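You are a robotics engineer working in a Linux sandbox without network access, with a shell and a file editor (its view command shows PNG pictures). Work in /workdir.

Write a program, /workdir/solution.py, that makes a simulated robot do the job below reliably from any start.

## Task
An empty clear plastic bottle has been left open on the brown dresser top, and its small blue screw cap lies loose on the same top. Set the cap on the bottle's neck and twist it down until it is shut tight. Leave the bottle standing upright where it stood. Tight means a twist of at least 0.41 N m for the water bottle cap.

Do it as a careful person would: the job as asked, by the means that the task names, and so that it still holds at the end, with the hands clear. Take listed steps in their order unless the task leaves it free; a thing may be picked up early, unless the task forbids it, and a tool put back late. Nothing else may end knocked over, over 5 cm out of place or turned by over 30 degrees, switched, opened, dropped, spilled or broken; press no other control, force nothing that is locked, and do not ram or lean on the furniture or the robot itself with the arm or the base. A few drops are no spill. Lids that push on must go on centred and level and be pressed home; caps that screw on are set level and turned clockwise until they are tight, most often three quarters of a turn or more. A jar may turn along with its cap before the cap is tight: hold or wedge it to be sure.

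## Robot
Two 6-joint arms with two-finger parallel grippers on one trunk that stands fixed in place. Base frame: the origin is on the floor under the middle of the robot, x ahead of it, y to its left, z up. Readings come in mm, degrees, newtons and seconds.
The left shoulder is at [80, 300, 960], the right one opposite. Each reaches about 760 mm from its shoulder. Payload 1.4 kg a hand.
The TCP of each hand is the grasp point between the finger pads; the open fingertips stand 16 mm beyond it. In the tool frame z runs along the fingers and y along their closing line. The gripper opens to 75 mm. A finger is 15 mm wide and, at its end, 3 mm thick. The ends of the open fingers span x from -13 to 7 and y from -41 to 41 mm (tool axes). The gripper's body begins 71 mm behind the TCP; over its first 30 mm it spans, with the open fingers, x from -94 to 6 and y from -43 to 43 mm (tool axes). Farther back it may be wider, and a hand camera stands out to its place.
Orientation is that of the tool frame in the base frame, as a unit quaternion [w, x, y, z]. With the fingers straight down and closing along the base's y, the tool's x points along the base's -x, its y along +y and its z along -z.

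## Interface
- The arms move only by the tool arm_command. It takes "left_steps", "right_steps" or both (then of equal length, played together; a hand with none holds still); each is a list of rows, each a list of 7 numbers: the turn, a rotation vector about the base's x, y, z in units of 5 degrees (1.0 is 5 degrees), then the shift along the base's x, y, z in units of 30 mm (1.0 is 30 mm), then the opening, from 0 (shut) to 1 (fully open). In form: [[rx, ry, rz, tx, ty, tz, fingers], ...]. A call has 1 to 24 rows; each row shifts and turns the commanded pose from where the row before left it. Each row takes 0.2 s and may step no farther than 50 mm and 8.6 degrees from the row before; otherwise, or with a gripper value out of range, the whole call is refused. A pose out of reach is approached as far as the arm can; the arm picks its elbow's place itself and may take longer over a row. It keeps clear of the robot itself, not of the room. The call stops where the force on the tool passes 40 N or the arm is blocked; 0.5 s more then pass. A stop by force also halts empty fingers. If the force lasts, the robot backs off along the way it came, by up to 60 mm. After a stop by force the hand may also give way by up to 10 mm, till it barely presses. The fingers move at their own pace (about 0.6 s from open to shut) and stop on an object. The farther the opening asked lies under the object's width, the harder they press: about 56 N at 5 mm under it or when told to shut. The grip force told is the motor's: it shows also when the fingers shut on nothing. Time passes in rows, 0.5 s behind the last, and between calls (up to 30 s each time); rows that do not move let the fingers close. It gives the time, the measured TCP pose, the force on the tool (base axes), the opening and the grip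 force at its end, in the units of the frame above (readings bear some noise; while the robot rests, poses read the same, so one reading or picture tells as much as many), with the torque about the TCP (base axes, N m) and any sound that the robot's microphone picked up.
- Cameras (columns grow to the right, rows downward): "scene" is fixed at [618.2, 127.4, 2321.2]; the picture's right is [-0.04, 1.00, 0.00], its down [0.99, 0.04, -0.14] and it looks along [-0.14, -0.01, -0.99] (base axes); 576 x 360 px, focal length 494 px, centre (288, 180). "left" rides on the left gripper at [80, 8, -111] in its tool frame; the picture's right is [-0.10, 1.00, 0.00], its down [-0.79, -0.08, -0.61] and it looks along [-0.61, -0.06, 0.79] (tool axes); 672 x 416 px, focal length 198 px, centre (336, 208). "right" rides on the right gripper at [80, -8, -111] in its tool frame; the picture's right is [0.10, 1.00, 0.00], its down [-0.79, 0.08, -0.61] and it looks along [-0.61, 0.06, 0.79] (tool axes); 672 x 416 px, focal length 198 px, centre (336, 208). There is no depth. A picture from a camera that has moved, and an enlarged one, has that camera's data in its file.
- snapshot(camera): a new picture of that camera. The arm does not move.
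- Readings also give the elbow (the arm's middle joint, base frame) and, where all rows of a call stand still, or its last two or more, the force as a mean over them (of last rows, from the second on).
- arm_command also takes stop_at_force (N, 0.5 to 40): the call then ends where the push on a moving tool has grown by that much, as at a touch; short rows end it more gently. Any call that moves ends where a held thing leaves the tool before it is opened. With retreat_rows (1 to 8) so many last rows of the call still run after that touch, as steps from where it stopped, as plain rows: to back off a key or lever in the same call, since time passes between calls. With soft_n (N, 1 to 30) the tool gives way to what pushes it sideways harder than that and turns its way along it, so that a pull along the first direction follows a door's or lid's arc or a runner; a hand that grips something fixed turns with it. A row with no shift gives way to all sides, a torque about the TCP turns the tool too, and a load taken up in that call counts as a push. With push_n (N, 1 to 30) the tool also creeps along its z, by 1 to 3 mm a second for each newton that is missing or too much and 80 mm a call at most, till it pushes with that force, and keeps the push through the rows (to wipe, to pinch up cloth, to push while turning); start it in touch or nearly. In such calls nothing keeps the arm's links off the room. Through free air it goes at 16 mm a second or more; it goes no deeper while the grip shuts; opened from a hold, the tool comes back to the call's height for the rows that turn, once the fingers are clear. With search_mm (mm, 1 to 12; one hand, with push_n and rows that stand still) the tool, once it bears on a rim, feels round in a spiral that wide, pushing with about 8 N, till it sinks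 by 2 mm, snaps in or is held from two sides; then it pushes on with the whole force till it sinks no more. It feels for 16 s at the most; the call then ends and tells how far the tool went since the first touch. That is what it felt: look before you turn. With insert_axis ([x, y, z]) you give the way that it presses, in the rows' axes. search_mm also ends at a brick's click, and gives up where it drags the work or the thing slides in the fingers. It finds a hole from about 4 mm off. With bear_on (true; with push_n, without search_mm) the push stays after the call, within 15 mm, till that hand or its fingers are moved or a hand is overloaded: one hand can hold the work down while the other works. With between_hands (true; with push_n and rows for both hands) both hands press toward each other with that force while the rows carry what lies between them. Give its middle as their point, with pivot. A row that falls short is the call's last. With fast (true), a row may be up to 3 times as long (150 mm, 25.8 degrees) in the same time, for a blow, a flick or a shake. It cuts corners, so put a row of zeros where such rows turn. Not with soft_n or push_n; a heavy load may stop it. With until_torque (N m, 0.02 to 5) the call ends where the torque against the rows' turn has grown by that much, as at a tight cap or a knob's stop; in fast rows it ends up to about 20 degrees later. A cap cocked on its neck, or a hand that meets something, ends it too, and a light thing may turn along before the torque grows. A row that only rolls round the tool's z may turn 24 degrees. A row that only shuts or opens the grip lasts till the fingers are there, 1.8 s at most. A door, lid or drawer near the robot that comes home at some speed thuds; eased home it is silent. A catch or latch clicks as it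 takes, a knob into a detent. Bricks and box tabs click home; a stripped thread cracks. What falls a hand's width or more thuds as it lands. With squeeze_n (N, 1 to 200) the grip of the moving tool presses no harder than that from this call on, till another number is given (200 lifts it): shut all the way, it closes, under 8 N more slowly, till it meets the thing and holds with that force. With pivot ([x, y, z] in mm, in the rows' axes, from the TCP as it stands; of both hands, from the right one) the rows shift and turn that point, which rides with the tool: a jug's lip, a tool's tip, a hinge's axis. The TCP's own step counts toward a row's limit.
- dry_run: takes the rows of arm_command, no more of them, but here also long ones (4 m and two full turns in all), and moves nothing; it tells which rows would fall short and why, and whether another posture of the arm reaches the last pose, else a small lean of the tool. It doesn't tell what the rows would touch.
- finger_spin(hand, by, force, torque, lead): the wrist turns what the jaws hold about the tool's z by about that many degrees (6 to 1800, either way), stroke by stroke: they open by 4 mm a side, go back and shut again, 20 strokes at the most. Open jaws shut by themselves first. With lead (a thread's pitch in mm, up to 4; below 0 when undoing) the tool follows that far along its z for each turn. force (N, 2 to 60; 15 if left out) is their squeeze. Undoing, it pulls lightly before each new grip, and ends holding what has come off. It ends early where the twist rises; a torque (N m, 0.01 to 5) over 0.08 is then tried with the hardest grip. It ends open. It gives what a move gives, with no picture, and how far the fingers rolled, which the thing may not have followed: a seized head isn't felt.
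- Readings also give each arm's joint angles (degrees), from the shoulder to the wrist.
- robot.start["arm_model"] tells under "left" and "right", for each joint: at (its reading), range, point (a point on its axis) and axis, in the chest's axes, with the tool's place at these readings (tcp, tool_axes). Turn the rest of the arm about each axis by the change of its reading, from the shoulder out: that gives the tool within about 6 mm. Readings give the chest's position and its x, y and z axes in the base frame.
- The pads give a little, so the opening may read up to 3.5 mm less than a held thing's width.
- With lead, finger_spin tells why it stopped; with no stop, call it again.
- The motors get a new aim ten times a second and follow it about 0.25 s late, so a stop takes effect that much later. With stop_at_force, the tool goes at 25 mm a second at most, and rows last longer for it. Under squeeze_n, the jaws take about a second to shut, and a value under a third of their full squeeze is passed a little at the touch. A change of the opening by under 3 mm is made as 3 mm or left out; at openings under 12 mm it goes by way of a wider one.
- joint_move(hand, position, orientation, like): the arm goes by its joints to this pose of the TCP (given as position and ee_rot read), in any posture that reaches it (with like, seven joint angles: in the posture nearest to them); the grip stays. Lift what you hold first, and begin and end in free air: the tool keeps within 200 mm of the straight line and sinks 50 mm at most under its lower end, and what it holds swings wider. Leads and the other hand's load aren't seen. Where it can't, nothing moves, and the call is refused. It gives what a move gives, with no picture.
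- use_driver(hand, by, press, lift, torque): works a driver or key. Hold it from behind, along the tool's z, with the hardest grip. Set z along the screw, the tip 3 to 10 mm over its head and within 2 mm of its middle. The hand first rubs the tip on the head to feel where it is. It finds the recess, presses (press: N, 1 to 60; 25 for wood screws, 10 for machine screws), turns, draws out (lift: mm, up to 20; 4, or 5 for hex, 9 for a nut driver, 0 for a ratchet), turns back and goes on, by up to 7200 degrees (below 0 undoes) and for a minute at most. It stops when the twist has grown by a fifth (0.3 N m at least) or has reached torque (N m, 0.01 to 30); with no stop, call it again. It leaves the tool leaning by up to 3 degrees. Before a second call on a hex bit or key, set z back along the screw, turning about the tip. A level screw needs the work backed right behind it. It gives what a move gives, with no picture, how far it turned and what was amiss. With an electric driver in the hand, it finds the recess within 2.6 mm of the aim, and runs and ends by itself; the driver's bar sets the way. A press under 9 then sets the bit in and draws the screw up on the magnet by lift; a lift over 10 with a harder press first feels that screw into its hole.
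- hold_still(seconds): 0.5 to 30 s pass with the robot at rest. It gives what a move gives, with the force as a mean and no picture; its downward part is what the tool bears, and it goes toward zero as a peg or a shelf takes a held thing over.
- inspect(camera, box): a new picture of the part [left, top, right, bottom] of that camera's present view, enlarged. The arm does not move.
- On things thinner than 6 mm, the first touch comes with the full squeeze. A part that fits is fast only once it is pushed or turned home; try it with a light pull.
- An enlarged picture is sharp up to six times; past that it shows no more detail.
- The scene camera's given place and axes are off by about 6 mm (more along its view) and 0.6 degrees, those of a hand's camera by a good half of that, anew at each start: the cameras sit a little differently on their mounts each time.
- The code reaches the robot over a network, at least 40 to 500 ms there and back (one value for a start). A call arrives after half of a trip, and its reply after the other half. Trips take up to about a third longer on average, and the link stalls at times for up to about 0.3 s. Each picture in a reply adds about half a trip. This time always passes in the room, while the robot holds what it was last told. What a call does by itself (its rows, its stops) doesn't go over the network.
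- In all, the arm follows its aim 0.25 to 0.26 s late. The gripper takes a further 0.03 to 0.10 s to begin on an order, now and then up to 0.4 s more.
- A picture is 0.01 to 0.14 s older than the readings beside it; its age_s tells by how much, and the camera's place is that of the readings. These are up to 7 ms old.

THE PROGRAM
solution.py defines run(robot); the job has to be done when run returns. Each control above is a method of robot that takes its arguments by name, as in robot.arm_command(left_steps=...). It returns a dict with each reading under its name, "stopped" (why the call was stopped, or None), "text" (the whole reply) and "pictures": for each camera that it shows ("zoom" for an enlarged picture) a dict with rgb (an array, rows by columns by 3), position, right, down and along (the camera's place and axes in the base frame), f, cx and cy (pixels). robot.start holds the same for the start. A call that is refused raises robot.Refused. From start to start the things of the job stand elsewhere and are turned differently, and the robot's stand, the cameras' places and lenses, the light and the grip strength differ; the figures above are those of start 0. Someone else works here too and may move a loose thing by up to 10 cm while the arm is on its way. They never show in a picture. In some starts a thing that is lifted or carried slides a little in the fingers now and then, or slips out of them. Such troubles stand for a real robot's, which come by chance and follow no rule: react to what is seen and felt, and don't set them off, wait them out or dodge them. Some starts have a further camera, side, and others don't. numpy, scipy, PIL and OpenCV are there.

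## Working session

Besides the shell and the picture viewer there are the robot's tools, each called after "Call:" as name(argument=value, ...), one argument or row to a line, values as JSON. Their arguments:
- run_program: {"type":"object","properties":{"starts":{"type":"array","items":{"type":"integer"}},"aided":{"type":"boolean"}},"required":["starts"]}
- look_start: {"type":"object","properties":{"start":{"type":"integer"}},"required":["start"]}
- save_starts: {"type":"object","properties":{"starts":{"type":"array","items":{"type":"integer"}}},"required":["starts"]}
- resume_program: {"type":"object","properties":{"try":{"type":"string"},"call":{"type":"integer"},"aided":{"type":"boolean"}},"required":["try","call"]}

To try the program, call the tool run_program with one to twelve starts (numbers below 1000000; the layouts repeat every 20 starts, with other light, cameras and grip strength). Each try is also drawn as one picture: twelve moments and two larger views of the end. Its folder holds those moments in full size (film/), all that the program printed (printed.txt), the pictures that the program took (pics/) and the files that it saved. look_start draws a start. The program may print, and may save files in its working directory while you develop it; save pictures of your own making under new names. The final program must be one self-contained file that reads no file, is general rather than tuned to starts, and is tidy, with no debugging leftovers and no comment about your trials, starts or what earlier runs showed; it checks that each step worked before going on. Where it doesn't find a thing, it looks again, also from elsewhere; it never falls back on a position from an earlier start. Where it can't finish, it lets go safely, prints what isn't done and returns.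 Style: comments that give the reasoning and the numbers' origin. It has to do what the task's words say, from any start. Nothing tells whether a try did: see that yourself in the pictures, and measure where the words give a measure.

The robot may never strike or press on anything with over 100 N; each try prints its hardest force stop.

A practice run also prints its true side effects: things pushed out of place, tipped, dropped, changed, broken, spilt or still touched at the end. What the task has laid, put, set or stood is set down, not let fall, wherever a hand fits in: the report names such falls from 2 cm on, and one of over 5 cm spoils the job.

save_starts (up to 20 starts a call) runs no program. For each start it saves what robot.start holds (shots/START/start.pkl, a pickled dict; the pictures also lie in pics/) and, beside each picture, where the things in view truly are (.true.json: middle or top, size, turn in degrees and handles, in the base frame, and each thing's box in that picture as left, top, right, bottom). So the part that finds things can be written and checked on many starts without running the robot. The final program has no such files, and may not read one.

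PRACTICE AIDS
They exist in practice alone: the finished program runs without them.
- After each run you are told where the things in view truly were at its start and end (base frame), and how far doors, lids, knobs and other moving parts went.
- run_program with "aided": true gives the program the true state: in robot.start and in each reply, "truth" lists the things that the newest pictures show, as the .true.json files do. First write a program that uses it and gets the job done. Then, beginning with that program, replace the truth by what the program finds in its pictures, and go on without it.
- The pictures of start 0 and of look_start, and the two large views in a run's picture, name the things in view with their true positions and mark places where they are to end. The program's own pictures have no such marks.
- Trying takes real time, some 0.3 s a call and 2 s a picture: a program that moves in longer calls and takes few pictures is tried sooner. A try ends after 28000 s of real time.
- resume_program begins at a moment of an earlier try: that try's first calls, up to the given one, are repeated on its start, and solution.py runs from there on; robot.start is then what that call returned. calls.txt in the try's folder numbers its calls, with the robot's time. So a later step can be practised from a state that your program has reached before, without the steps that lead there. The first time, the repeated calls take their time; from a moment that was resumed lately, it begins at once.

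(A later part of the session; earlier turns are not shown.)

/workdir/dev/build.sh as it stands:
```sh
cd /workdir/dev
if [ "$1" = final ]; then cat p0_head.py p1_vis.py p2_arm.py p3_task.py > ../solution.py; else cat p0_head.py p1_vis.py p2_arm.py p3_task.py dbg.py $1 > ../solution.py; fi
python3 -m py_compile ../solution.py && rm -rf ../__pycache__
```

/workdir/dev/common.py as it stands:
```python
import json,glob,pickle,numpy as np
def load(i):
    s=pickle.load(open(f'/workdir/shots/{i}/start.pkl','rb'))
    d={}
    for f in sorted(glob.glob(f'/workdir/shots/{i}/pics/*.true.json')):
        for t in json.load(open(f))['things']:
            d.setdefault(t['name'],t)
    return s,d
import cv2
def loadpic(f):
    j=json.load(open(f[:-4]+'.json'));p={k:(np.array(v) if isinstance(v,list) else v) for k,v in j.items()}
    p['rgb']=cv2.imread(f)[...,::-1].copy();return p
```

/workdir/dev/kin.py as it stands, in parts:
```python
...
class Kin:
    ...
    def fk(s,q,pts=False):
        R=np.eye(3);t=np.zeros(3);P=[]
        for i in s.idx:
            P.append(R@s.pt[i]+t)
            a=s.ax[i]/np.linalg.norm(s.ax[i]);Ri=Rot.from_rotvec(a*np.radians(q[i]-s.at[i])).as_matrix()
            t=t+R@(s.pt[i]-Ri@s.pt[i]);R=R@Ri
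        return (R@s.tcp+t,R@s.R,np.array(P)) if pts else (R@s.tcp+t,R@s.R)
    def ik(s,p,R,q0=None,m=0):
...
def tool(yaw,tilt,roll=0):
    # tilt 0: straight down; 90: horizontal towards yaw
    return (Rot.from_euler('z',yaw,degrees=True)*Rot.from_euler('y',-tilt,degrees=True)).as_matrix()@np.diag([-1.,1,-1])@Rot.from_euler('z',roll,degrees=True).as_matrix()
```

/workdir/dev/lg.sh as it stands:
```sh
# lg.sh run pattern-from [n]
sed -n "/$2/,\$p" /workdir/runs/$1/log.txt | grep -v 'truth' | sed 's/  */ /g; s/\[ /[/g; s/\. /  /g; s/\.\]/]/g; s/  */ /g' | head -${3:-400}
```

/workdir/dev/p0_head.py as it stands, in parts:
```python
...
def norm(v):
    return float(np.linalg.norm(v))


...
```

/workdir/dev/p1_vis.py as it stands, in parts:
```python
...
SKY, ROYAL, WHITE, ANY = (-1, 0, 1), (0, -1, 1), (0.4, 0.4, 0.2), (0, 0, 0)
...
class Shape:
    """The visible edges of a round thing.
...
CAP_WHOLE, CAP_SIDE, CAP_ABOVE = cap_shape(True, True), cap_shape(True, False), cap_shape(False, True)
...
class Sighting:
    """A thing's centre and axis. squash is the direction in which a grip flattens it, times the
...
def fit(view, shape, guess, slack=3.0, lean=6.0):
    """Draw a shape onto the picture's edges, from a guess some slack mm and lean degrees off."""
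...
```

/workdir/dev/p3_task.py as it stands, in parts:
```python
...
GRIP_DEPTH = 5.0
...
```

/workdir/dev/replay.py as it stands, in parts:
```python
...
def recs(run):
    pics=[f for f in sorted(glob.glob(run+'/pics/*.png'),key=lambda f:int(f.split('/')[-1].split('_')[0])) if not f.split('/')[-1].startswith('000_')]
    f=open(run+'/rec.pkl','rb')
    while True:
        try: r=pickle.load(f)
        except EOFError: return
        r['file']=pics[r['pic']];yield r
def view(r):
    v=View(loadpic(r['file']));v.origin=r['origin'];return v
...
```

Call:
run_program(
  starts=[0,1,6,10,11,13],
  aided=true,
)

```text
start 0: the program ran to its end; ended at 183 s after 149 calls; force stops 0; side effects: none; picture: runs/020_start0/film.png
truly, at the start (base frame, mm): water bottle middle [584.0, 16.0, 1033.0], turned 81.0 degrees; water bottle cap middle [620.0, 270.0, 930.0], turned -180.0 degrees; walnut middle [641.0, -335.0, 938.0], turned 110.0 degrees; walnut middle [661.0, -294.0, 939.0], turned 123.0 degrees; walnut middle [658.0, -365.0, 942.0], turned 42.0 degrees; dresser top drawer middle [663.0, 220.0, 785.0], slid to 0.0 (shut 0.0, open 300.0); nut bowl middle [690.0, -328.0, 940.0], turned -180.0 degrees; sideboard left door middle [520.0, -198.0, 515.0], turned to 0.0 degrees (shut 0.0, open 95.0); dresser third drawer middle [663.0, 220.0, 592.0], slid to 0.0 (shut 0.0, open 300.0); pomegranate middle [726.0, -527.0, 957.0], turned -175.0 degrees; pomegranate middle [672.0, -590.0, 953.0], turned 114.0 degrees; pomegranate bowl middle [710.0, -598.0, 948.0], turned -180.0 degrees
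truly, at the end (base frame, mm): water bottle middle [589.0, 19.0, 1034.0], turned 78.0 degrees; water bottle cap middle [590.0, 19.0, 1141.0], turned -125.0 degrees; walnut middle [661.0, -294.0, 939.0], turned 123.0 degrees; walnut middle [699.0, -294.0, 941.0], turned -21.0 degrees; walnut middle [641.0, -335.0, 938.0], turned 110.0 degrees; nut bowl middle [690.0, -328.0, 940.0], turned -180.0 degrees; walnut middle [697.0, -332.0, 941.0], turned 25.0 degrees; walnut middle [731.0, -312.0, 942.0], turned -129.0 degrees; nougat tin lid middle [879.0, -58.0, 1025.0], turned to -0.0 degrees (shut 0.0, open 115.0); walnut middle [658.0, -365.0, 942.0], turned 42.0 degrees; store light switch middle [570.0, 636.0, 1250.0], turned to 7.0 degrees (shut -7.0, open 7.0); mulberries tin lid middle [879.0, 52.0, 1025.0], turned to -0.0 degrees (shut 0.0, open 115.0); nougat tin middle [880.0, -58.0, 972.0], turned -90.0 degrees; rock sugar tin lid middle [879.0, -168.0, 1025.0], turned to -0.0 degrees (shut 0.0, open 115.0); walnut middle [709.0, -363.0, 939.0], turned 60.0 degrees; mulberries tin middle [880.0, 52.0, 972.0], turned -90.0 degrees
truly, parts that move: dresser top drawer slides from 0 (shut) to 300 (open) mm: 0 at the start, 0 to 0 on the way, 0 at the end; sideboard left door turns from 0 (shut) to 95 (open) degrees: 0 at the start, 0 to 0 on the way, 0 at the end; dresser third drawer slides from 0 (shut) to 300 (open) mm: 0 at the start, 0 to 0 on the way, 0 at the end; store light switch turns from -7 (shut) to 7 (open) degrees: 7 at the start, 7 to 7 on the way, 7 at the end; nougat tin lid turns from 0 (shut) to 115 (open) degrees: -0 at the start, -0 to -0 on the way, -0 at the end; mulberries tin lid turns from 0 (shut) to 115 (open) degrees: -0 at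 the start, -0 to -0 on the way, -0 at the end; rock sugar tin lid turns from 0 (shut) to 115 (open) degrees: -0 at the start, -0 to -0 on the way, -0 at the end; raisins tin lid turns from 0 (shut) to 115 (open) degrees: -0 at the start, -0 to -0 on the way, -0 at the end
Done: the cap is tight and the bottle stands where it stood.

start 1: the program ran to its end; ended at 158 s after 150 calls; force stops 0; side effects: none; picture: runs/020_start1/film.png
truly, at the start (base frame, mm): water bottle middle [533.0, 107.0, 1033.0], turned 47.0 degrees; walnut middle [532.0, -267.0, 938.0], turned 110.0 degrees; walnut middle [549.0, -297.0, 942.0], turned 42.0 degrees; walnut middle [552.0, -226.0, 939.0], turned 123.0 degrees; nut bowl middle [581.0, -260.0, 940.0], turned -180.0 degrees; walnut middle [588.0, -264.0, 941.0], turned 25.0 degrees; walnut middle [600.0, -295.0, 939.0], turned 60.0 degrees; walnut middle [590.0, -226.0, 941.0], turned -21.0 degrees; walnut middle [622.0, -244.0, 942.0], turned -129.0 degrees; water bottle cap middle [620.0, 220.0, 930.0], turned -180.0 degrees; pomegranate middle [617.0, -459.0, 957.0], turned -175.0 degrees; pomegranate bowl middle [601.0, -530.0, 948.0], turned -180.0 degrees; dresser top drawer middle [663.0, 170.0, 785.0], slid to 0.0 (shut 0.0, open 300.0); pistachios tin middle [771.0, 340.0, 972.0], turned -90.0 degrees; sideboard left door middle [520.0, -248.0, 515.0], turned to 0.0 degrees (shut 0.0, open 95.0); raisins tin middle [771.0, 230.0, 972.0], turned -90.0 degrees
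truly, at the end (base frame, mm): water bottle middle [539.0, 111.0, 1034.0], turned 53.0 degrees; water bottle cap middle [541.0, 111.0, 1141.0], turned -102.0 degrees; walnut middle [552.0, -226.0, 939.0], turned 123.0 degrees; walnut middle [590.0, -226.0, 941.0], turned -21.0 degrees; nougat tin lid middle [770.0, 10.0, 1025.0], turned to -0.0 degrees (shut 0.0, open 115.0); mulberries tin lid middle [770.0, 120.0, 1025.0], turned to -0.0 degrees (shut 0.0, open 115.0); walnut middle [532.0, -267.0, 938.0], turned 110.0 degrees; nougat tin middle [771.0, 10.0, 972.0], turned -90.0 degrees; rock sugar tin lid middle [770.0, -100.0, 1025.0], turned to -0.0 degrees (shut 0.0, open 115.0); nut bowl middle [581.0, -260.0, 940.0], turned -180.0 degrees; mulberries tin middle [771.0, 120.0, 972.0], turned -90.0 degrees; walnut middle [622.0, -244.0, 942.0], turned -129.0 degrees; walnut middle [588.0, -264.0, 941.0], turned 25.0 degrees; store light switch middle [570.0, 586.0, 1250.0], turned to 7.0 degrees (shut -7.0, open 7.0); rock sugar tin middle [771.0, -100.0, 972.0], turned -90.0 degrees; walnut middle [549.0, -297.0, 942.0], turned 42.0 degrees
truly, parts that move: dresser top drawer slides from 0 (shut) to 300 (open) mm: 0 at the start, 0 to 0 on the way, 0 at the end; sideboard left door turns from 0 (shut) to 95 (open) degrees: 0 at the start, 0 to 0 on the way, 0 at the end; pistachios tin lid turns from 0 (shut) to 115 (open) degrees: -0 at the start, -0 to -0 on the way, -0 at the end; store light switch turns from -7 (shut) to 7 (open) degrees: 7 at the start, 7 to 7 on the way, 7 at the end; melon seeds tin lid turns from 0 (shut) to 115 (open) degrees: -0 at the start, -0 to -0 on the way, -0 at the end; raisins tin lid turns from 0 (shut) to 115 (open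) degrees: -0 at the start, -0 to -0 on the way, -0 at the end; rock sugar tin lid turns from 0 (shut) to 115 (open) degrees: -0 at the start, -0 to -0 on the way, -0 at the end; nougat tin lid turns from 0 (shut) to 115 (open) degrees: -0 at the start, -0 to -0 on the way, -0 at the end
Done: the cap is tight and the bottle stands where it stood.

start 6: the program ran to its end; ended at 195 s after 173 calls; force stops 0; side effects: none; picture: runs/020_start6/film.png
truly, at the start (base frame, mm): water bottle middle [667.0, 127.0, 1033.0], turned -79.0 degrees; water bottle cap middle [670.0, 220.0, 930.0], turned -180.0 degrees; walnut middle [691.0, -330.0, 938.0], turned 110.0 degrees; walnut middle [711.0, -289.0, 939.0], turned 123.0 degrees; walnut middle [708.0, -360.0, 942.0], turned 42.0 degrees; nut bowl middle [740.0, -323.0, 940.0], turned -180.0 degrees; dresser top drawer middle [713.0, 170.0, 785.0], slid to 0.0 (shut 0.0, open 300.0); walnut middle [749.0, -289.0, 941.0], turned -21.0 degrees; walnut middle [747.0, -327.0, 941.0], turned 25.0 degrees; walnut middle [759.0, -358.0, 939.0], turned 60.0 degrees; walnut middle [781.0, -307.0, 942.0], turned -129.0 degrees; sideboard left door middle [570.0, -248.0, 515.0], turned to 0.0 degrees (shut 0.0, open 95.0); pomegranate middle [722.0, -585.0, 953.0], turned 114.0 degrees; pomegranate middle [776.0, -522.0, 957.0], turned -175.0 degrees; dresser third drawer middle [713.0, 170.0, 592.0], slid to 0.0 (shut 0.0, open 300.0)
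truly, at the end (base frame, mm): water bottle middle [661.0, 125.0, 1034.0], turned -75.0 degrees; water bottle cap middle [661.0, 124.0, 1141.0], turned -111.0 degrees; dresser top drawer middle [713.0, 170.0, 785.0], slid to 0.0 (shut 0.0, open 300.0); mulberries tin lid middle [929.0, 57.0, 1025.0], turned to -0.0 degrees (shut 0.0, open 115.0); nougat tin lid middle [929.0, -53.0, 1025.0], turned to -0.0 degrees (shut 0.0, open 115.0); mulberries tin middle [930.0, 57.0, 972.0], turned -90.0 degrees; raisins tin lid middle [929.0, 167.0, 1025.0], turned to -0.0 degrees (shut 0.0, open 115.0); walnut middle [711.0, -289.0, 939.0], turned 123.0 degrees; store light switch middle [620.0, 586.0, 1250.0], turned to 7.0 degrees (shut -7.0, open 7.0); nougat tin middle [930.0, -53.0, 972.0], turned -90.0 degrees; raisins tin middle [930.0, 167.0, 972.0], turned -90.0 degrees; walnut middle [749.0, -289.0, 941.0], turned -21.0 degrees; walnut middle [691.0, -330.0, 938.0], turned 110.0 degrees; rock sugar tin lid middle [929.0, -163.0, 1025.0], turned to -0.0 degrees (shut 0.0, open 115.0); pistachios tin lid middle [929.0, 277.0, 1025.0], turned to -0.0 degrees (shut 0.0, open 115.0); nut bowl middle [740.0, -323.0, 940.0], turned -180.0 degrees
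truly, parts that move: dresser top drawer slides from 0 (shut) to 300 (open) mm: 0 at the start, 0 to 0 on the way, 0 at the end; sideboard left door turns from 0 (shut) to 95 (open) degrees: 0 at the start, 0 to 0 on the way, 0 at the end; dresser third drawer slides from 0 (shut) to 300 (open) mm: 0 at the start, 0 to 0 on the way, 0 at the end; store light switch turns from -7 (shut) to 7 (open) degrees: 7 at the start, 7 to 7 on the way, 7 at the end; mulberries tin lid turns from 0 (shut) to 115 (open) degrees: -0 at the start, -0 to -0 on the way, -0 at the end; nougat tin lid turns from 0 (shut) to 115 (open) degrees: -0 at the start, -0 to -0 on the way, -0 at the end; raisins tin lid turns from 0 (shut) to 115 (open) degrees: -0 at the start, -0 to -0 on the way, -0 at the end; rock sugar tin lid turns from 0 (shut) to 115 (open) degrees: -0 at the start, -0 to -0 on the way, -0 at the end
Done: the cap is tight and the bottle stands where it stood.

start 10: the program ran to its end; ended at 76 s after 59 calls; force stops 1, the hardest at 40 N; side effects: water bottle was pushed out of place; water bottle is still touched; picture: runs/020_start10/film.png
truly, at the start (base frame, mm): water bottle middle [629.0, -103.0, 1033.0], turned 11.0 degrees; walnut middle [647.0, -317.0, 938.0], turned 110.0 degrees; walnut middle [664.0, -347.0, 942.0], turned 42.0 degrees; walnut middle [667.0, -276.0, 939.0], turned 123.0 degrees; nut bowl middle [696.0, -310.0, 940.0], turned -180.0 degrees; water bottle cap middle [670.0, 170.0, 930.0], turned -180.0 degrees; walnut middle [703.0, -314.0, 941.0], turned 25.0 degrees; walnut middle [705.0, -276.0, 941.0], turned -21.0 degrees; walnut middle [715.0, -345.0, 939.0], turned 60.0 degrees; walnut middle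 [737.0, -294.0, 942.0], turned -129.0 degrees; dresser top drawer middle [713.0, 120.0, 785.0], slid to 0.0 (shut 0.0, open 300.0); pomegranate middle [732.0, -509.0, 957.0], turned -175.0 degrees; pomegranate middle [678.0, -572.0, 953.0], turned 114.0 degrees; sideboard left door middle [570.0, -298.0, 515.0], turned to 0.0 degrees (shut 0.0, open 95.0); pomegranate bowl middle [716.0, -580.0, 948.0], turned -180.0 degrees
truly, at the end (base frame, mm): water bottle middle [384.0, 198.0, 819.0], turned 48.0 degrees; water bottle cap middle [670.0, 170.0, 930.0], turned -180.0 degrees; dresser top drawer middle [713.0, 120.0, 785.0], slid to 0.0 (shut 0.0, open 300.0); raisins tin middle [886.0, 180.0, 972.0], turned -90.0 degrees; raisins tin lid middle [885.0, 180.0, 1025.0], turned to -0.0 degrees (shut 0.0, open 115.0); mulberries tin middle [886.0, 70.0, 972.0], turned -90.0 degrees; pistachios tin middle [886.0, 290.0, 972.0], turned -90.0 degrees; mulberries tin lid middle [885.0, 70.0, 1025.0], turned to -0.0 degrees (shut 0.0, open 115.0); pistachios tin lid middle [885.0, 290.0, 1025.0], turned to -0.0 degrees (shut 0.0, open 115.0); nougat tin middle [886.0, -40.0, 972.0], turned -90.0 degrees; nougat tin lid middle [885.0, -40.0, 1025.0], turned to -0.0 degrees (shut 0.0, open 115.0); dresser third drawer middle [713.0, 120.0, 592.0], slid to 0.0 (shut 0.0, open 300.0); rock sugar tin middle [886.0, -150.0, 972.0], turned -90.0 degrees; rock sugar tin lid middle [885.0, -150.0, 1025.0], turned to -0.0 degrees (shut 0.0, open 115.0); walnut middle [667.0, -276.0, 939.0], turned 123.0 degrees; walnut middle [705.0, -276.0, 941.0], turned -21.0 degrees
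truly, parts that move: dresser top drawer slides from 0 (shut) to 300 (open) mm: 0 at the start, 0 to 0 on the way, 0 at the end; sideboard left door turns from 0 (shut) to 95 (open) degrees: 0 at the start, 0 to 0 on the way, 0 at the end; store light switch turns from -7 (shut) to 7 (open) degrees: 7 at the start, 7 to 7 on the way, 7 at the end; store door turns from 0 (shut) to 100 (open) degrees: 0 at the start, 0 to 0 on the way, 0 at the end; rock sugar tin lid turns from 0 (shut) to 115 (open) degrees: -0 at the start, -0 to -0 on the way, -0 at the end; nougat tin lid turns from 0 (shut) to 115 (open) degrees: -0 at the start, -0 to -0 on the way, -0 at the end; melon seeds tin lid turns from 0 (shut) to 115 (open) degrees: -0 at the start, -0 to -0 on the way, -0 at the end; mulberries tin lid turns from 0 (shut) to 115 (open) degrees: -0 at the start, -0 to -0 on the way, -0 at the end
Not done: the left arm was stopped (stopped in row 2 (left hand): the force on the tool passed its limit at 40 N (the readings are from after the stop); the commanded pose is now the measured one).

start 11: the program ran to its end; ended at 30 s after 35 calls; force stops 1, the hardest at 44 N; side effects: none; picture: runs/020_start11/film.png
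truly, at the start (base frame, mm): water bottle middle [741.0, 6.0, 1033.0], turned 105.0 degrees; water bottle cap middle [620.0, 220.0, 930.0], turned -180.0 degrees; walnut middle [641.0, -388.0, 938.0], turned 110.0 degrees; walnut middle [661.0, -347.0, 939.0], turned 123.0 degrees; walnut middle [658.0, -418.0, 942.0], turned 42.0 degrees; nut bowl middle [690.0, -381.0, 940.0], turned -180.0 degrees; walnut middle [699.0, -347.0, 941.0], turned -21.0 degrees; walnut middle [697.0, -385.0, 941.0], turned 25.0 degrees; dresser top drawer middle [663.0, 170.0, 785.0], slid to 0.0 (shut 0.0, open 300.0); walnut middle [709.0, -416.0, 939.0], turned 60.0 degrees; walnut middle [731.0, -365.0, 942.0], turned -129.0 degrees; sideboard left door middle [520.0, -248.0, 515.0], turned to 0.0 degrees (shut 0.0, open 95.0); dresser third drawer middle [663.0, 170.0, 592.0], slid to 0.0 (shut 0.0, open 300.0); pomegranate middle [726.0, -580.0, 957.0], turned -175.0 degrees; pomegranate middle [672.0, -643.0, 953.0], turned 114.0 degrees
truly, at the end (base frame, mm): water bottle middle [741.0, 6.0, 1033.0], turned 105.0 degrees; mulberries tin lid middle [879.0, -1.0, 1025.0], turned to -0.0 degrees (shut 0.0, open 115.0); mulberries tin middle [880.0, -1.0, 972.0], turned -90.0 degrees; raisins tin lid middle [879.0, 109.0, 1025.0], turned to -0.0 degrees (shut 0.0, open 115.0); raisins tin middle [880.0, 109.0, 972.0], turned -90.0 degrees; nougat tin lid middle [879.0, -111.0, 1025.0], turned to -0.0 degrees (shut 0.0, open 115.0); nougat tin middle [880.0, -111.0, 972.0], turned -90.0 degrees; pistachios tin lid middle [879.0, 219.0, 1025.0], turned to -0.0 degrees (shut 0.0, open 115.0); pistachios tin middle [880.0, 219.0, 972.0], turned -90.0 degrees; rock sugar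 tin lid middle [879.0, -221.0, 1025.0], turned to -0.0 degrees (shut 0.0, open 115.0); rock sugar tin middle [880.0, -221.0, 972.0], turned -90.0 degrees; dresser top drawer middle [663.0, 170.0, 785.0], slid to 0.0 (shut 0.0, open 300.0); walnut middle [699.0, -347.0, 941.0], turned -21.0 degrees; store light switch middle [570.0, 586.0, 1250.0], turned to 7.0 degrees (shut -7.0, open 7.0); melon seeds tin lid middle [879.0, -331.0, 1025.0], turned to -0.0 degrees (shut 0.0, open 115.0); walnut middle [661.0, -347.0, 939.0], turned 123.0 degrees
truly, parts that move: dresser top drawer slides from 0 (shut) to 300 (open) mm: 0 at the start, 0 to 0 on the way, 0 at the end; sideboard left door turns from 0 (shut) to 95 (open) degrees: 0 at the start, 0 to 0 on the way, 0 at the end; dresser third drawer slides from 0 (shut) to 300 (open) mm: 0 at the start, 0 to 0 on the way, 0 at the end; store light switch turns from -7 (shut) to 7 (open) degrees: 7 at the start, 7 to 7 on the way, 7 at the end; nougat tin lid turns from 0 (shut) to 115 (open) degrees: -0 at the start, -0 to -0 on the way, -0 at the end; mulberries tin lid turns from 0 (shut) to 115 (open) degrees: -0 at the start, -0 to -0 on the way, -0 at the end; rock sugar tin lid turns from 0 (shut) to 115 (open) degrees: -0 at the start, -0 to -0 on the way, -0 at the end; raisins tin lid turns from 0 (shut) to 115 (open) degrees: -0 at the start, -0 to -0 on the way, -0 at the end
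Not done: the right arm was stopped (stopped in row 4 (right hand): the force on the tool passed its limit at 44 N (the readings are from after the stop); the commanded pose is now the measured one).

start 13: the program ran to its end; ended at 147 s after 134 calls; force stops 0; side effects: water bottle was pushed out of place; water bottle is still touched; water bottle/cap is still touched; picture: runs/020_start13/film.png
truly, at the start (base frame, mm): water bottle middle [645.0, 38.0, 1033.0], turned -171.0 degrees; water bottle cap middle [670.0, 170.0, 930.0], turned -180.0 degrees; walnut middle [691.0, -400.0, 938.0], turned 110.0 degrees; walnut middle [711.0, -359.0, 939.0], turned 123.0 degrees; walnut middle [708.0, -430.0, 942.0], turned 42.0 degrees; nut bowl middle [740.0, -393.0, 940.0], turned -180.0 degrees; walnut middle [749.0, -359.0, 941.0], turned -21.0 degrees; walnut middle [747.0, -397.0, 941.0], turned 25.0 degrees; dresser top drawer middle [713.0, 120.0, 785.0], slid to 0.0 (shut 0.0, open 300.0); walnut middle [759.0, -428.0, 939.0], turned 60.0 degrees; walnut middle [781.0, -377.0, 942.0], turned -129.0 degrees; sideboard left door middle [570.0, -298.0, 515.0], turned to 0.0 degrees (shut 0.0, open 95.0)
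truly, at the end (base frame, mm): water bottle middle [390.0, 200.0, 803.0], turned -142.0 degrees; water bottle cap middle [386.0, 207.0, 913.0], turned 175.0 degrees; dresser top drawer middle [713.0, 120.0, 785.0], slid to 0.0 (shut 0.0, open 300.0); dresser third drawer middle [713.0, 120.0, 592.0], slid to 0.0 (shut 0.0, open 300.0)
truly, parts that move: dresser top drawer slides from 0 (shut) to 300 (open) mm: 0 at the start, 0 to 0 on the way, 0 at the end; sideboard left door turns from 0 (shut) to 95 (open) degrees: 0 at the start, 0 to 0 on the way, 0 at the end; store light switch turns from -7 (shut) to 7 (open) degrees: 7 at the start, 7 to 7 on the way, 7 at the end; store door turns from 0 (shut) to 100 (open) degrees: 0 at the start, 0 to 0 on the way, 0 at the end; mulberries tin lid turns from 0 (shut) to 115 (open) degrees: -0 at the start, -0 to -0 on the way, -0 at the end; nougat tin lid turns from 0 (shut) to 115 (open) degrees: -0 at the start, -0 to -0 on the way, -0 at the end; raisins tin lid turns from 0 (shut) to 115 (open) degrees: -0 at the start, -0 to -0 on the way, -0 at the end; rock sugar tin lid turns from 0 (shut) to 115 (open) degrees: -0 at the start, -0 to -0 on the way, -0 at the end
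Not done: the cap and the neck are not both in view.
```

```bash
cd /workdir/dev
f(){ grep -v truth ../runs/$1/log.txt | grep -v TEXT| sed 's/  */ /g; s/\[ /[/g; s/\. /  /g; s/\.\]/]/g; s/  */ /g; s/stopped in.*/STOP/' | tail -$2 | cut -c1-190; echo; }; f 020_start10 16; f 020_start11 19; grep GAUGE ../runs/020_start13/log.txt | sed 's/  */ /g; s/GAUGE//; s/tilt.*//' | tr '\n' ' '
```

```text
#33 t49 present_bottle/carry_bottle r cmd [-6.8 39.6 -289.2] [-1.3 0.9 3.7] got [-10.5 36.8 -286.3] [-1.6 0.9 3.7] p [383 83 829] w52.8 F [-1 -3 4] Mz 0.01 -0.02 
#34 BOTTLE [379.7 78.2 709.2] d [-1.4 1.5 -0.7] ax [0 0.4] q0.81
 INHAND bottle [0.1 0.1 -5.2] [-57 -0.4 -6.1] sq0.080
#35 t52 present_bottle/carry_bottle r cmd [-0.4 121.4 -2.2] [0.4 -0 8 ] got [2.2 120.9 1.9] [1.2 -0.9 7.5] p [386 204 831] w52.8 F [-2 -4 3] Mz 0.03 -0.02 
#36 t54 take_cap/find_cap/search l cmd [90.1 -87.9 -30.2] [-0.4 9 -15.7] got [90.3 -83.9 -28.6] [-0.6 8.8 -14.3] p [420 243 1121] w74.9 F [-1 2 -0] Mz 0.01 0.02 
#38 CAP_WHOLE [687.1 156.6 985.9] d [-2.5 1.1 1 ] ax [-6.3 3.7] q1.00
#44 t61 take_cap l cmd [206.4 -69.9 -68.5] [-4.2 -10.3 -3.9] got [203.8 -67.1 -67.1] [-3.8 -10.2 -4.3] p [624 176 1054] w59.8 F [-9 1 -3] Mz 0.03 -0.02 
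#45 CAP_SIDE [676.6 159.1 965.8] d [-10.4 2.5 -20.1] ax [-8.7 4.8] q1.00
#48 t64 take_cap l cmd [-3.7 -0.3 -15.9] [0.6 6.3 0 ] got [-2.7 -2.2 -15.1] [0.6 6.2 -0.2] p [621 174 1039] w59.8 F [-11 2 -7] Mz -0.03 0.01 
#49 CAP_SIDE [678.5 159.4 964.9] d [1.9 0.3 -0.9] ax [-8.7 5.1] q1.00
#52 t67 take_cap l cmd [33.8 -7.3 -42.5] [-0.3 0.1 0.2] got [34.7 -8.2 -42.6] [-0.3 -0.1 0.1] p [656 166 996] w59.8 F [-12 2 -5] Mz -0.04 0.0 
#53 CAP_SIDE [679 161.3 962 ] d [0.5 1.9 -2.9] ax [-8.1 4.8] q1.00
#56 t71 take_cap l cmd [18.1 -2.7 -24.8] [0.2 0.8 0.3] got [24.3 -3.9 6.3] [-0.7 -3.8 0.2] p [680 162 1002] w59.8 F [-33 7 -6] Mz 0.08 0.0 
#57 t73 take_cap l cmd [-6.2 1.2 -31.1] [0.9 4.6 0 ] got [-3.9 1.2 -32 ] [0.9 3.6 -0.1] p [676 163 970] w59.8 F [9 -0 8] Mz 0.05 0.02 
#58 t75 take_cap l cmd [-2.3 0 0.9] [-0 1 0.2] got [1.7 -0.6 12.3] [-0.2 -1.5 -0.1] p [678 162 983] w59.8 F [-22 5 -3] Mz -0.07 -0.02 
#59 t76 take_cap l cmd [-4 0.6 -11.4] [0.2 2.5 0.3] got [0.6 0.4 -11.5] [0.3 0.7 -0 ] p [678 163 971] w59.8 F [6 -2 0] Mz 0.0 0.01 STOP

#8 t12 take_bottle/find_bottle/search r cmd [18.3 82.8 -12 ] [-4.7 10.2 8.1] got [17.2 82.2 -11.8] [-4.6 9.2 8.4] p [389 -170 1171] w75.1 F [-3 -2 -3] Mz 0.11 -0.01 
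#10 BOTTLE [753.1 -3.6 959.9] d [-12.7 -7.3 8.4] ax [-2 -3.6] q0.94
#13 t16 take_bottle r cmd [248.1 110.4 -63.5] [17.4 -31 -4.7] got [246.3 106 -63.7] [17.1 -30 -4.5] p [635 -64 1108] w75.1 F [-9 -4 -2] Mz 0.01 -0.08 
#14 BOTTLE [735.8 23 954.1] d [-17.3 26.7 -5.9] ax [-1.7 -6.2] q0.89
#16 t18 take_bottle r cmd [-13 20.5 -8.2] [1.3 2.9 2.1] got [-9.9 22 -2.4] [1.7 1.5 1.7] p [625 -42 1105] w75.1 F [-5 -2 1] Mz 0.06 -0.03 
#17 BOTTLE [734.3 23.5 952.4] d [-1.5 0.4 -1.6] ax [-1.6 -6.3] q0.85
#19 t20 take_bottle r cmd [41.8 22.1 -28.5] [-0.3 1.4 0.5] got [40.9 20.6 -28.5] [-0.2 1.1 0.6] p [666 -21 1077] w75.1 F [-7 -3 -2] Mz -0.05 -0.07 
#20 BOTTLE [733 23.2 949.1] d [-1.2 -0.3 -3.4] ax [-1.6 -6.3] q0.89
#22 t22 take_bottle r cmd [36.3 19 -10.4] [-0.1 0.4 -0.1] got [36.1 19.8 -8.5] [-0.1 0.5 0.2] p [702 -2 1068] w75.1 F [-9 -5 -2] Mz 0.01 -0.06 
#23 BOTTLE [731.2 23 946.1] d [-1.8 -0.2 -3 ] ax [-0.7 -5.3] q0.81
#25 t23 take_bottle r cmd [0.2 0.9 -4 ] [-1 0.8 -0.1] got [0.5 2.3 -2.6] [-0.5 0.8 0.1] p [703 1 1066] w75.1 F [1 1 1] Mz 0.05 -0.04 
#26 BOTTLE [732.3 23.4 946.7] d [1.1 0.4 0.6] ax [-1.2 -5.9] q0.88
#28 t25 take_bottle r cmd [31.4 12.5 0.9] [0.1 -0.6 -0.2] got [31.4 13.9 3.9] [0.4 -0.9 -0.3] p [734 15 1069] w75.1 F [-13 -5 -3] Mz 0.07 -0.01 
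#29 t25 take_bottle r cmd [-0 -1.4 -3 ] [-0.3 0.3 0.1] got [-0.4 -1.7 -15.3] [-1.4 2 -0.1] p [734 13 1054] w75.1 F [-8 -5 -0] Mz 0.01 -0.03 
#30 t26 take_bottle r cmd [0.4 0.3 12.3] [1 -1.7 0.2] got [2.4 0.8 1.8] [0.6 -1.4 0.1] p [736 14 1056] w75.1 F [8 4 2] Mz 0.0 -0.03 
#31 t27 take_bottle r cmd [-2 -0.5 10.5] [0.4 -0.3 0.1] got [-2.1 0.6 9.8] [0.2 -0.3 0.1] p [734 14 1066] w75.1 F [14 6 1] Mz 0.0 -0.03 
#32 BOTTLE [736.4 25.7 948.4] d [4 2.3 1.7] ax [-1.5 -6.1] q0.98
#34 t28 take_bottle r cmd [3.5 0.7 2.4] [0.4 -0.4 -0 ] got [-0.3 -1.7 34.9] [1.6 -3.6 -0.2] p [734 13 1101] w75.1 F [-12 -6 -1] Mz -0.01 -0.03 
#35 t30 take_bottle r cmd [3.8 2.4 -32.5] [-1.3 3.2 0.1] got [6.5 2.8 -73.2] [-3 7.3 0.1] p [740 15 1027] w75.1 F [4 3 0] Mz 0.02 0.01 STOP

  h 58.9 off [-4.9 -3.4]    h 21.6 off [-2.7 -3. ]    h 18.6 off [ 5. -1.4]    h 13.4 off [ 2.7 -0.8]    h 8.9 off [ 2.1 -0.7]    h 4.5 off [ 5.7 -2. ]    h -1.2 off [ 0.6 -0.6]    h -0.5 off [ 2.1 -0.2]    h 4.3 off [ 2.2 -0.8]    h 2.0 off [ 3.6 -0.9]    h 0.6 off [-1.1 0.5]    h 0.6 off [-1.5 0.8]    h -0.6 off [-0.6 0.4]    h -0.8 off [-0.5 0.3]    h -0.9 off [-0.5 0.3]    h -1.1 off [-0.5 0.3]    h -0.6 off [-1.4 0.7]    h -1.4 off [-0.8 0.3]    h 1.8 off [-13.4 2.4]    h 8.8 off [-19.3 2.6]    h 27.0 off [ 1.1 -1.3]    h 19.8 off [3.1 1.7]    h 12.8 off [ 4.1 -1.7]    h 6.5 off [ 2.1 -1.1]    h 2.9 off [ 3.3 -2. ]    h 1.7 off [ 3.5 -2.3]    h 4.8 off [ 1.8 -1. ]    h 5.1 off [ 1.1 -0.2]    h 4.3 off [0.5 2.4]    h 5.6 off [5. 0.9]    h 1.5 off [ 5.4 -0.1]    h -2.1 off [ 4. -0.2]    h -5.1 off [-0.8 0.1]    h -9.5 off [ 1.1 -0.3]  
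```

```bash
cd /workdir/dev; grep -E "CAP_SIDE|RING" ../runs/020_start13/log.txt | sed 's/  */ /g' | awk 'NR>10' | sed -n '13,20p;59,72p' | cut -c1-110; python3 replay.py 020_start13:84 020_start13:132 020_start13:134 >/dev/null
```

```text
#82 RING [393.1 203.3 908.3] d [ 0. -0.1 0.2] ax [-1.8 1.9] q1.00
#84 CAP_SIDE [397.3 203. 936. ] d [ 1.2 -0.7 -1.2] ax [10. -0.9] q0.70
#84 RING [392.9 203.4 908. ] d [-0.2 0.1 -0.3] ax [-1.7 1.9] q1.00
#86 CAP_SIDE [392.4 204.6 934.6] d [-1.3 0.4 1.3] ax [ 8.9 -0.5] q0.75
#86 RING [392.8 203.5 908.1] d [-0.1 0.1 0.1] ax [-1.8 2.1] q1.00
#88 CAP_SIDE [391.1 205.2 934.7] d [-0.3 0.3 0.1] ax [ 8.5 -0.4] q0.76
#88 RING [391.9 203.7 908.2] d [-0.8 0.2 0.1] ax [-1.8 2.2] q1.00
#90 CAP_SIDE [391. 205. 933.5] d [ 1.2 -0.9 -0.8] ax [ 8.8 -0.3] q0.76
#128 RING [384.8 206.3 904.7] d [-0.2 -0.4 -1.2] ax [-1.7 2.5] q1.00
#130 CAP_SIDE [385. 207. 925.2] d [-0.4 0.4 0.1] ax [10.5 -1.5] q0.78
#130 RING [384.6 206.5 904.5] d [-0.2 0.2 -0.2] ax [-1.4 2.6] q1.00
#132 CAP_SIDE [386.1 206.6 921.9] d [ 0.5 -0.3 -0. ] ax [4.5 0.2] q0.76
#132 RING [384.7 206.3 905.4] d [ 0.1 -0.2 0.9] ax [-2. 3.5] q1.00
#134 CAP_SIDE [389.7 203.1 910.8] d [ 1.3 -0.9 -8.5] ax [-2. 2.9] q0.80
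#134 RING NONE guess [384.7 206.3 905.4]
```

View /workdir/dev/m.png

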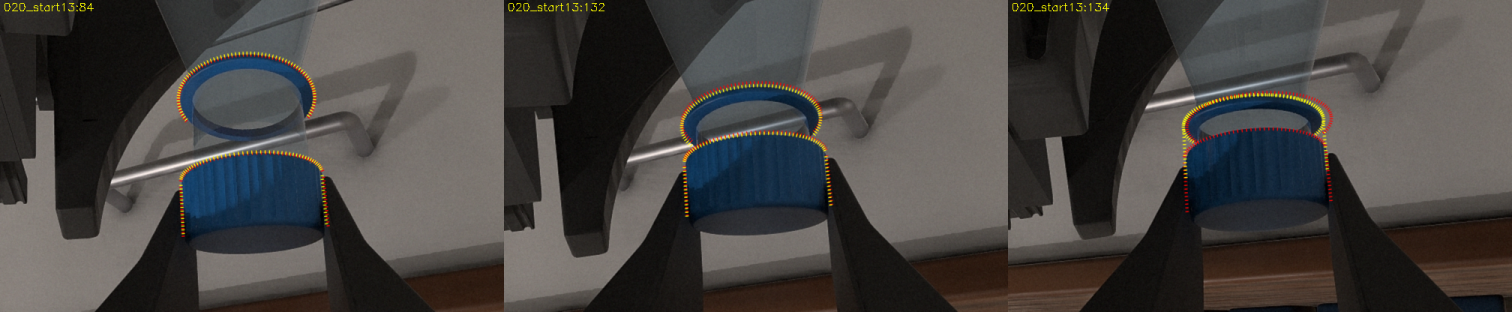

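```bash
cd /workdir/dev; cat > v7.py <<'E'
from replay import *
np.set_printoptions(precision=1)
def mk(top,side,u=.97):
    r,h=17,8
    e=[(SKY,r,.4,(-u,.4-h),(u,.4-h),56)]
    if side: e+=[(SKY,r,0,(1,.6-h),(1,side-h),6),(SKY,r,0,(-1,side-h),(-1,.6-h),6)]
    if top: e.append((ANY,r,1.,(1.35,h-1),(2.65,h-1),20))
    return Shape(r,0,0,(),e)
V={'cur':CAP_SIDE,'s3':mk(0,3),'s0':mk(0,0,1),'s3top':mk(1,3),'u.9':mk(1,0,.9)}
for run in('019_start17','020_start0','020_start1','020_start6','020_start13'):
    R=[r for r in recs('../runs/'+run) if r['shape']=='CAP_SIDE' and r['got']]
    pre=[r for r in R if r['who']=='take_cap'][-1];v=view(pre);d0=norm(pre['got'][0]-v.origin)
    R=[r for r in R if 'gauge' in r['who']][1:14];print(run,len(R),'pre %.1f'%d0,end=' ')
    VV=[view(r) for r in R]
    for k,sh in V.items():
        D=[];Q=[];A=[]
        for r,v in zip(R,VV):
            s=fit(v,sh,fit(v,sh,Sighting(*r['guess']),2),1.5);D.append(norm(s.centre-v.origin));Q.append(s.quality);A.append(np.degrees(np.arccos(s.axis@v.axes[2])))
        print(f'| {k} {np.median(D)-d0:+.1f}±{np.std(D):.2f} a±{np.std(A):.1f} q{np.median(Q):.2f}',end=' ')
    print()
E
python3 v7.py; for s in 0 1 6; do grep GAUGE ../runs/020_start$s/log.txt | sed 's/  */ /g; s/GAUGE//; s/tilt.*//; s/ off//;s/ h /|/' | tr -d '\n'; echo; grep -A9 "STOP\|stopped in" ../runs/020_start$s/log.txt | grep -o "Mz [-0-9.]* [-0-9.]*" | tr '\n' ' '; grep -E "GAP" ../runs/020_start$s/log.txt;  grep "INHAND bottle" ../runs/020_start$s/log.txt | sed -n '1p;$p'; done
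```

```text
019_start17 8 pre 144.0 | cur +1.6±0.52 a±0.3 q0.77 | s3 +0.4±0.31 a±0.2 q0.99 | s0 +2.3±0.53 a±0.3 q1.00 | s3top +1.7±0.13 a±0.1 q0.92 | u.9 +2.1±0.15 a±0.1 q0.99 
020_start0 9 pre 142.2 | cur +0.7±0.14 a±0.2 q0.83 | s3 +0.0±0.35 a±0.2 q1.00 | s0 +1.8±0.31 a±0.3 q1.00 | s3top +1.9±0.05 a±0.1 q0.93 | u.9 +2.3±0.08 a±0.1 q1.00 
020_start1 13 pre 134.4 | cur -0.7±0.34 a±0.2 q0.86 | s3 -1.1±0.17 a±0.1 q1.00 | s0 +0.1±0.50 a±0.4 q1.00 | s3top +0.6±0.08 a±0.0 q0.90 | u.9 +1.1±0.07 a±0.0 q1.00 
020_start6 10 pre 144.2 | cur +0.9±0.36 a±0.4 q0.80 | s3 +0.4±0.19 a±0.2 q1.00 | s0 +2.0±0.59 a±0.4 q1.00 | s3top +2.1±0.09 a±0.2 q0.93 | u.9 +2.6±0.10 a±0.2 q1.00 
020_start13 13 pre 145.7 | cur -1.3±0.89 a±0.4 q0.75 | s3 -2.8±0.15 a±0.2 q0.97 | s0 +0.3±0.30 a±0.2 q1.00 | s3top -0.7±0.09 a±0.1 q0.90 | u.9 -0.3±0.10 a±0.1 q1.00 
 |45.2 [-6.4 16.1]  |22.2 [1.7 1.1]  |11.2 [ 2.7 -1.8]  |7.1 [ 3.4 -2.5]  |2.3 [ 2.4 -1.8]  |-2.4 [ 2.8 -1.6]  |-3.0 [ 2.6 -1.1]  |-3.1 [ 2. -0.6]  |-8.0 [-1.5 0.6]  |-9.8 [0.1 0.3] 
Mz -0.09 0.1 Mz 0.31 -0.27 Mz 0.64 -0.56 Mz -0.16 0.02 Mz -0.1 -0.03 Mz -0.09 -0.08 Mz -0.08 -0.07       GAP None
      INHAND bottle [ 1.5  0.2 -5.8] [-57.    0.5  -6.1] sq0.090
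      INHAND bottle [ 2.3  0.3 -5. ] [-56.3   0.1 -10.9] sq0.090
 |55.7 [-10.7 4.1]  |20.6 [0.1 0.9]  |11.6 [ 1.9 -1.1]  |7.2 [ 2.4 -3.3]  |9.0 [ 3.9 -1.1]  |6.8 [ 5. -2.2]  |-0.9 [ 2.2 -1.2]  |2.5 [ 2.7 -0.3]  |0.1 [ 2.3 -0.3]  |-1.0 [-1.8 1. ]  |-1.8 [-1.6 0.9]  |-1.7 [-1.7 1. ]  |-3.1 [-1.6 1.1]  |-7.5 [-2.1 1.2]  |-9.0 [-0.6 0.8] 
Mz -0.12 0.12 Mz 0.38 -0.27 Mz 0.74 -0.55 Mz -0.11 0.03 Mz -0.06 -0.06 Mz -0.03 -0.04 Mz 0.06 -0.04       GAP 3.7000000000000006
      INHAND bottle [ 1.1  0.2 -4.4] [-57.   -0.5  -5.9] sq0.091
      INHAND bottle [ 2.   0.6 -5.2] [-55.7  -0.8 -13.6] sq0.093
 |44.7 [1. 2.7]  |21.4 [-2.3 0.8]  |19.9 [ 3.3 -1.3]  |10.6 [ 3.2 -2. ]  |0.6 [ 3.1 -2.3]  |0.7 [ 1.4 -1.1]  |6.4 [ 3.6 -1.4]  |-0.4 [ 2.4 -0.9]  |-4.3 [-1.2 0.3]  |-8.0 [ 0.6 -0.1]  |-9.8 [0.3 0.6] 
Mz -0.03 0.05 Mz 0.36 -0.27 Mz 0.66 -0.53 Mz -0.09 0.0 Mz -0.05 -0.02 Mz -0.04 -0.04 Mz -0.05 -0.03       GAP 3.8000000000000007
      INHAND bottle [ 2.   0.1 -5. ] [-57.    0.2  -5.8] sq0.089
      INHAND bottle [ 1.6  0.  -4.5] [-56.1  -0.6 -11.7] sq0.094
```

```bash
cd /workdir/dev
cat > k2.py <<'E'
from kin import *;from common import load
np.set_printoptions(precision=1,suppress=True,linewidth=170)
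s,d=load(0);m=s['arm_model']['right'];K=Kin(m,np.array(s['chest position']))
print(K.pt,K.rng.tolist());print('wrist in tool',(K.pt[4]-K.tcp)@K.R,'L1',np.linalg.norm(K.pt[3]-K.pt[1]),'L2',np.linalg.norm(K.pt[4]-K.pt[3]))
def show(h,P,ts):
    K=Kin(s['arm_model'][h],np.array(s['chest position']));yaw=np.degrees(np.arctan2(P[1]-(300 if h=='left' else -300),P[0]-60));o=[]
    for t in ts:
        q,e=K.ik(np.array(P,float),tool(yaw,t));W=P+tool(yaw,t)@((K.pt[4]-K.tcp)@K.R);sh=K.fk(q,True)[2][1]
        o.append(f'{t}: el{q[3]:.0f} d{np.linalg.norm(W-sh):.0f} e{e:.0f}')
    print(h,P,o)
show('right',[736,15,1066],(84,88,92,96,100,104));show('right',[746,8,1042],(84,88,92,96,100,104));show('right',[668,129,1042],(84,88,92,96,100))
show('left',[676,163,970],(43,46,49,52,55));show('left',[666,171,940],(40,43,46,49,52,55));show('left',[616,221,940],(31,34,37,40,43))
E
python3 k2.py; grep -E "^#(4[0-9]|5[0-9]) " ../runs/020_start10/calls.txt | head -0; grep -c dry_run ../runs/020_start10/calls.txt
```

```text
[[  59.9 -300.1  919.2]
 [  79.9 -300.   960.1]
 [  79.9 -300.   960.1]
 [ 198.5 -299.4 1196. ]
 [ 440.5 -298.2 1125. ]
 [ 480.1 -298.1 1051. ]
 [ 440.6 -298.4 1015.7]] [[-148.0, 173.0], [-88.0, 118.0], [0.0, 0.0], [2.0, 175.0], [-88.0, 88.0], [2.0, 178.0], [-118.0, 118.0]]
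wrist in tool [ -43.9   -0.4 -240.3] L1 264.03622857479235 L2 252.20317206569786
right [736, 15, 1066] ['84: el14 d522 e4', '88: el28 d512 e0', '92: el38 d504 e0', '96: el44 d498 e0', '100: el48 d493 e0', '104: el50 d491 e0']
right [746, 8, 1042] ['84: el14 d520 e3', '88: el29 d511 e0', '92: el38 d504 e0', '96: el44 d499 e0', '100: el47 d495 e0', '104: el48 d493 e0']
right [668, 129, 1042] ['84: el28 d513 e0', '88: el39 d504 e0', '92: el45 d497 e0', '96: el50 d491 e0', '100: el52 d487 e0']
left [676, 163, 970] ['43: el14 d526 e6', '46: el26 d513 e0', '49: el42 d501 e0', '52: el52 d488 e0', '55: el59 d476 e0']
left [666, 171, 940] ['40: el16 d516 e0', '43: el39 d503 e0', '46: el50 d491 e0', '49: el58 d479 e0', '52: el64 d467 e0', '55: el70 d455 e0']
left [616, 221, 940] ['31: el42 d501 e0', '34: el52 d488 e0', '37: el60 d476 e0', '40: el66 d463 e0', '43: el72 d450 e0']
15
```

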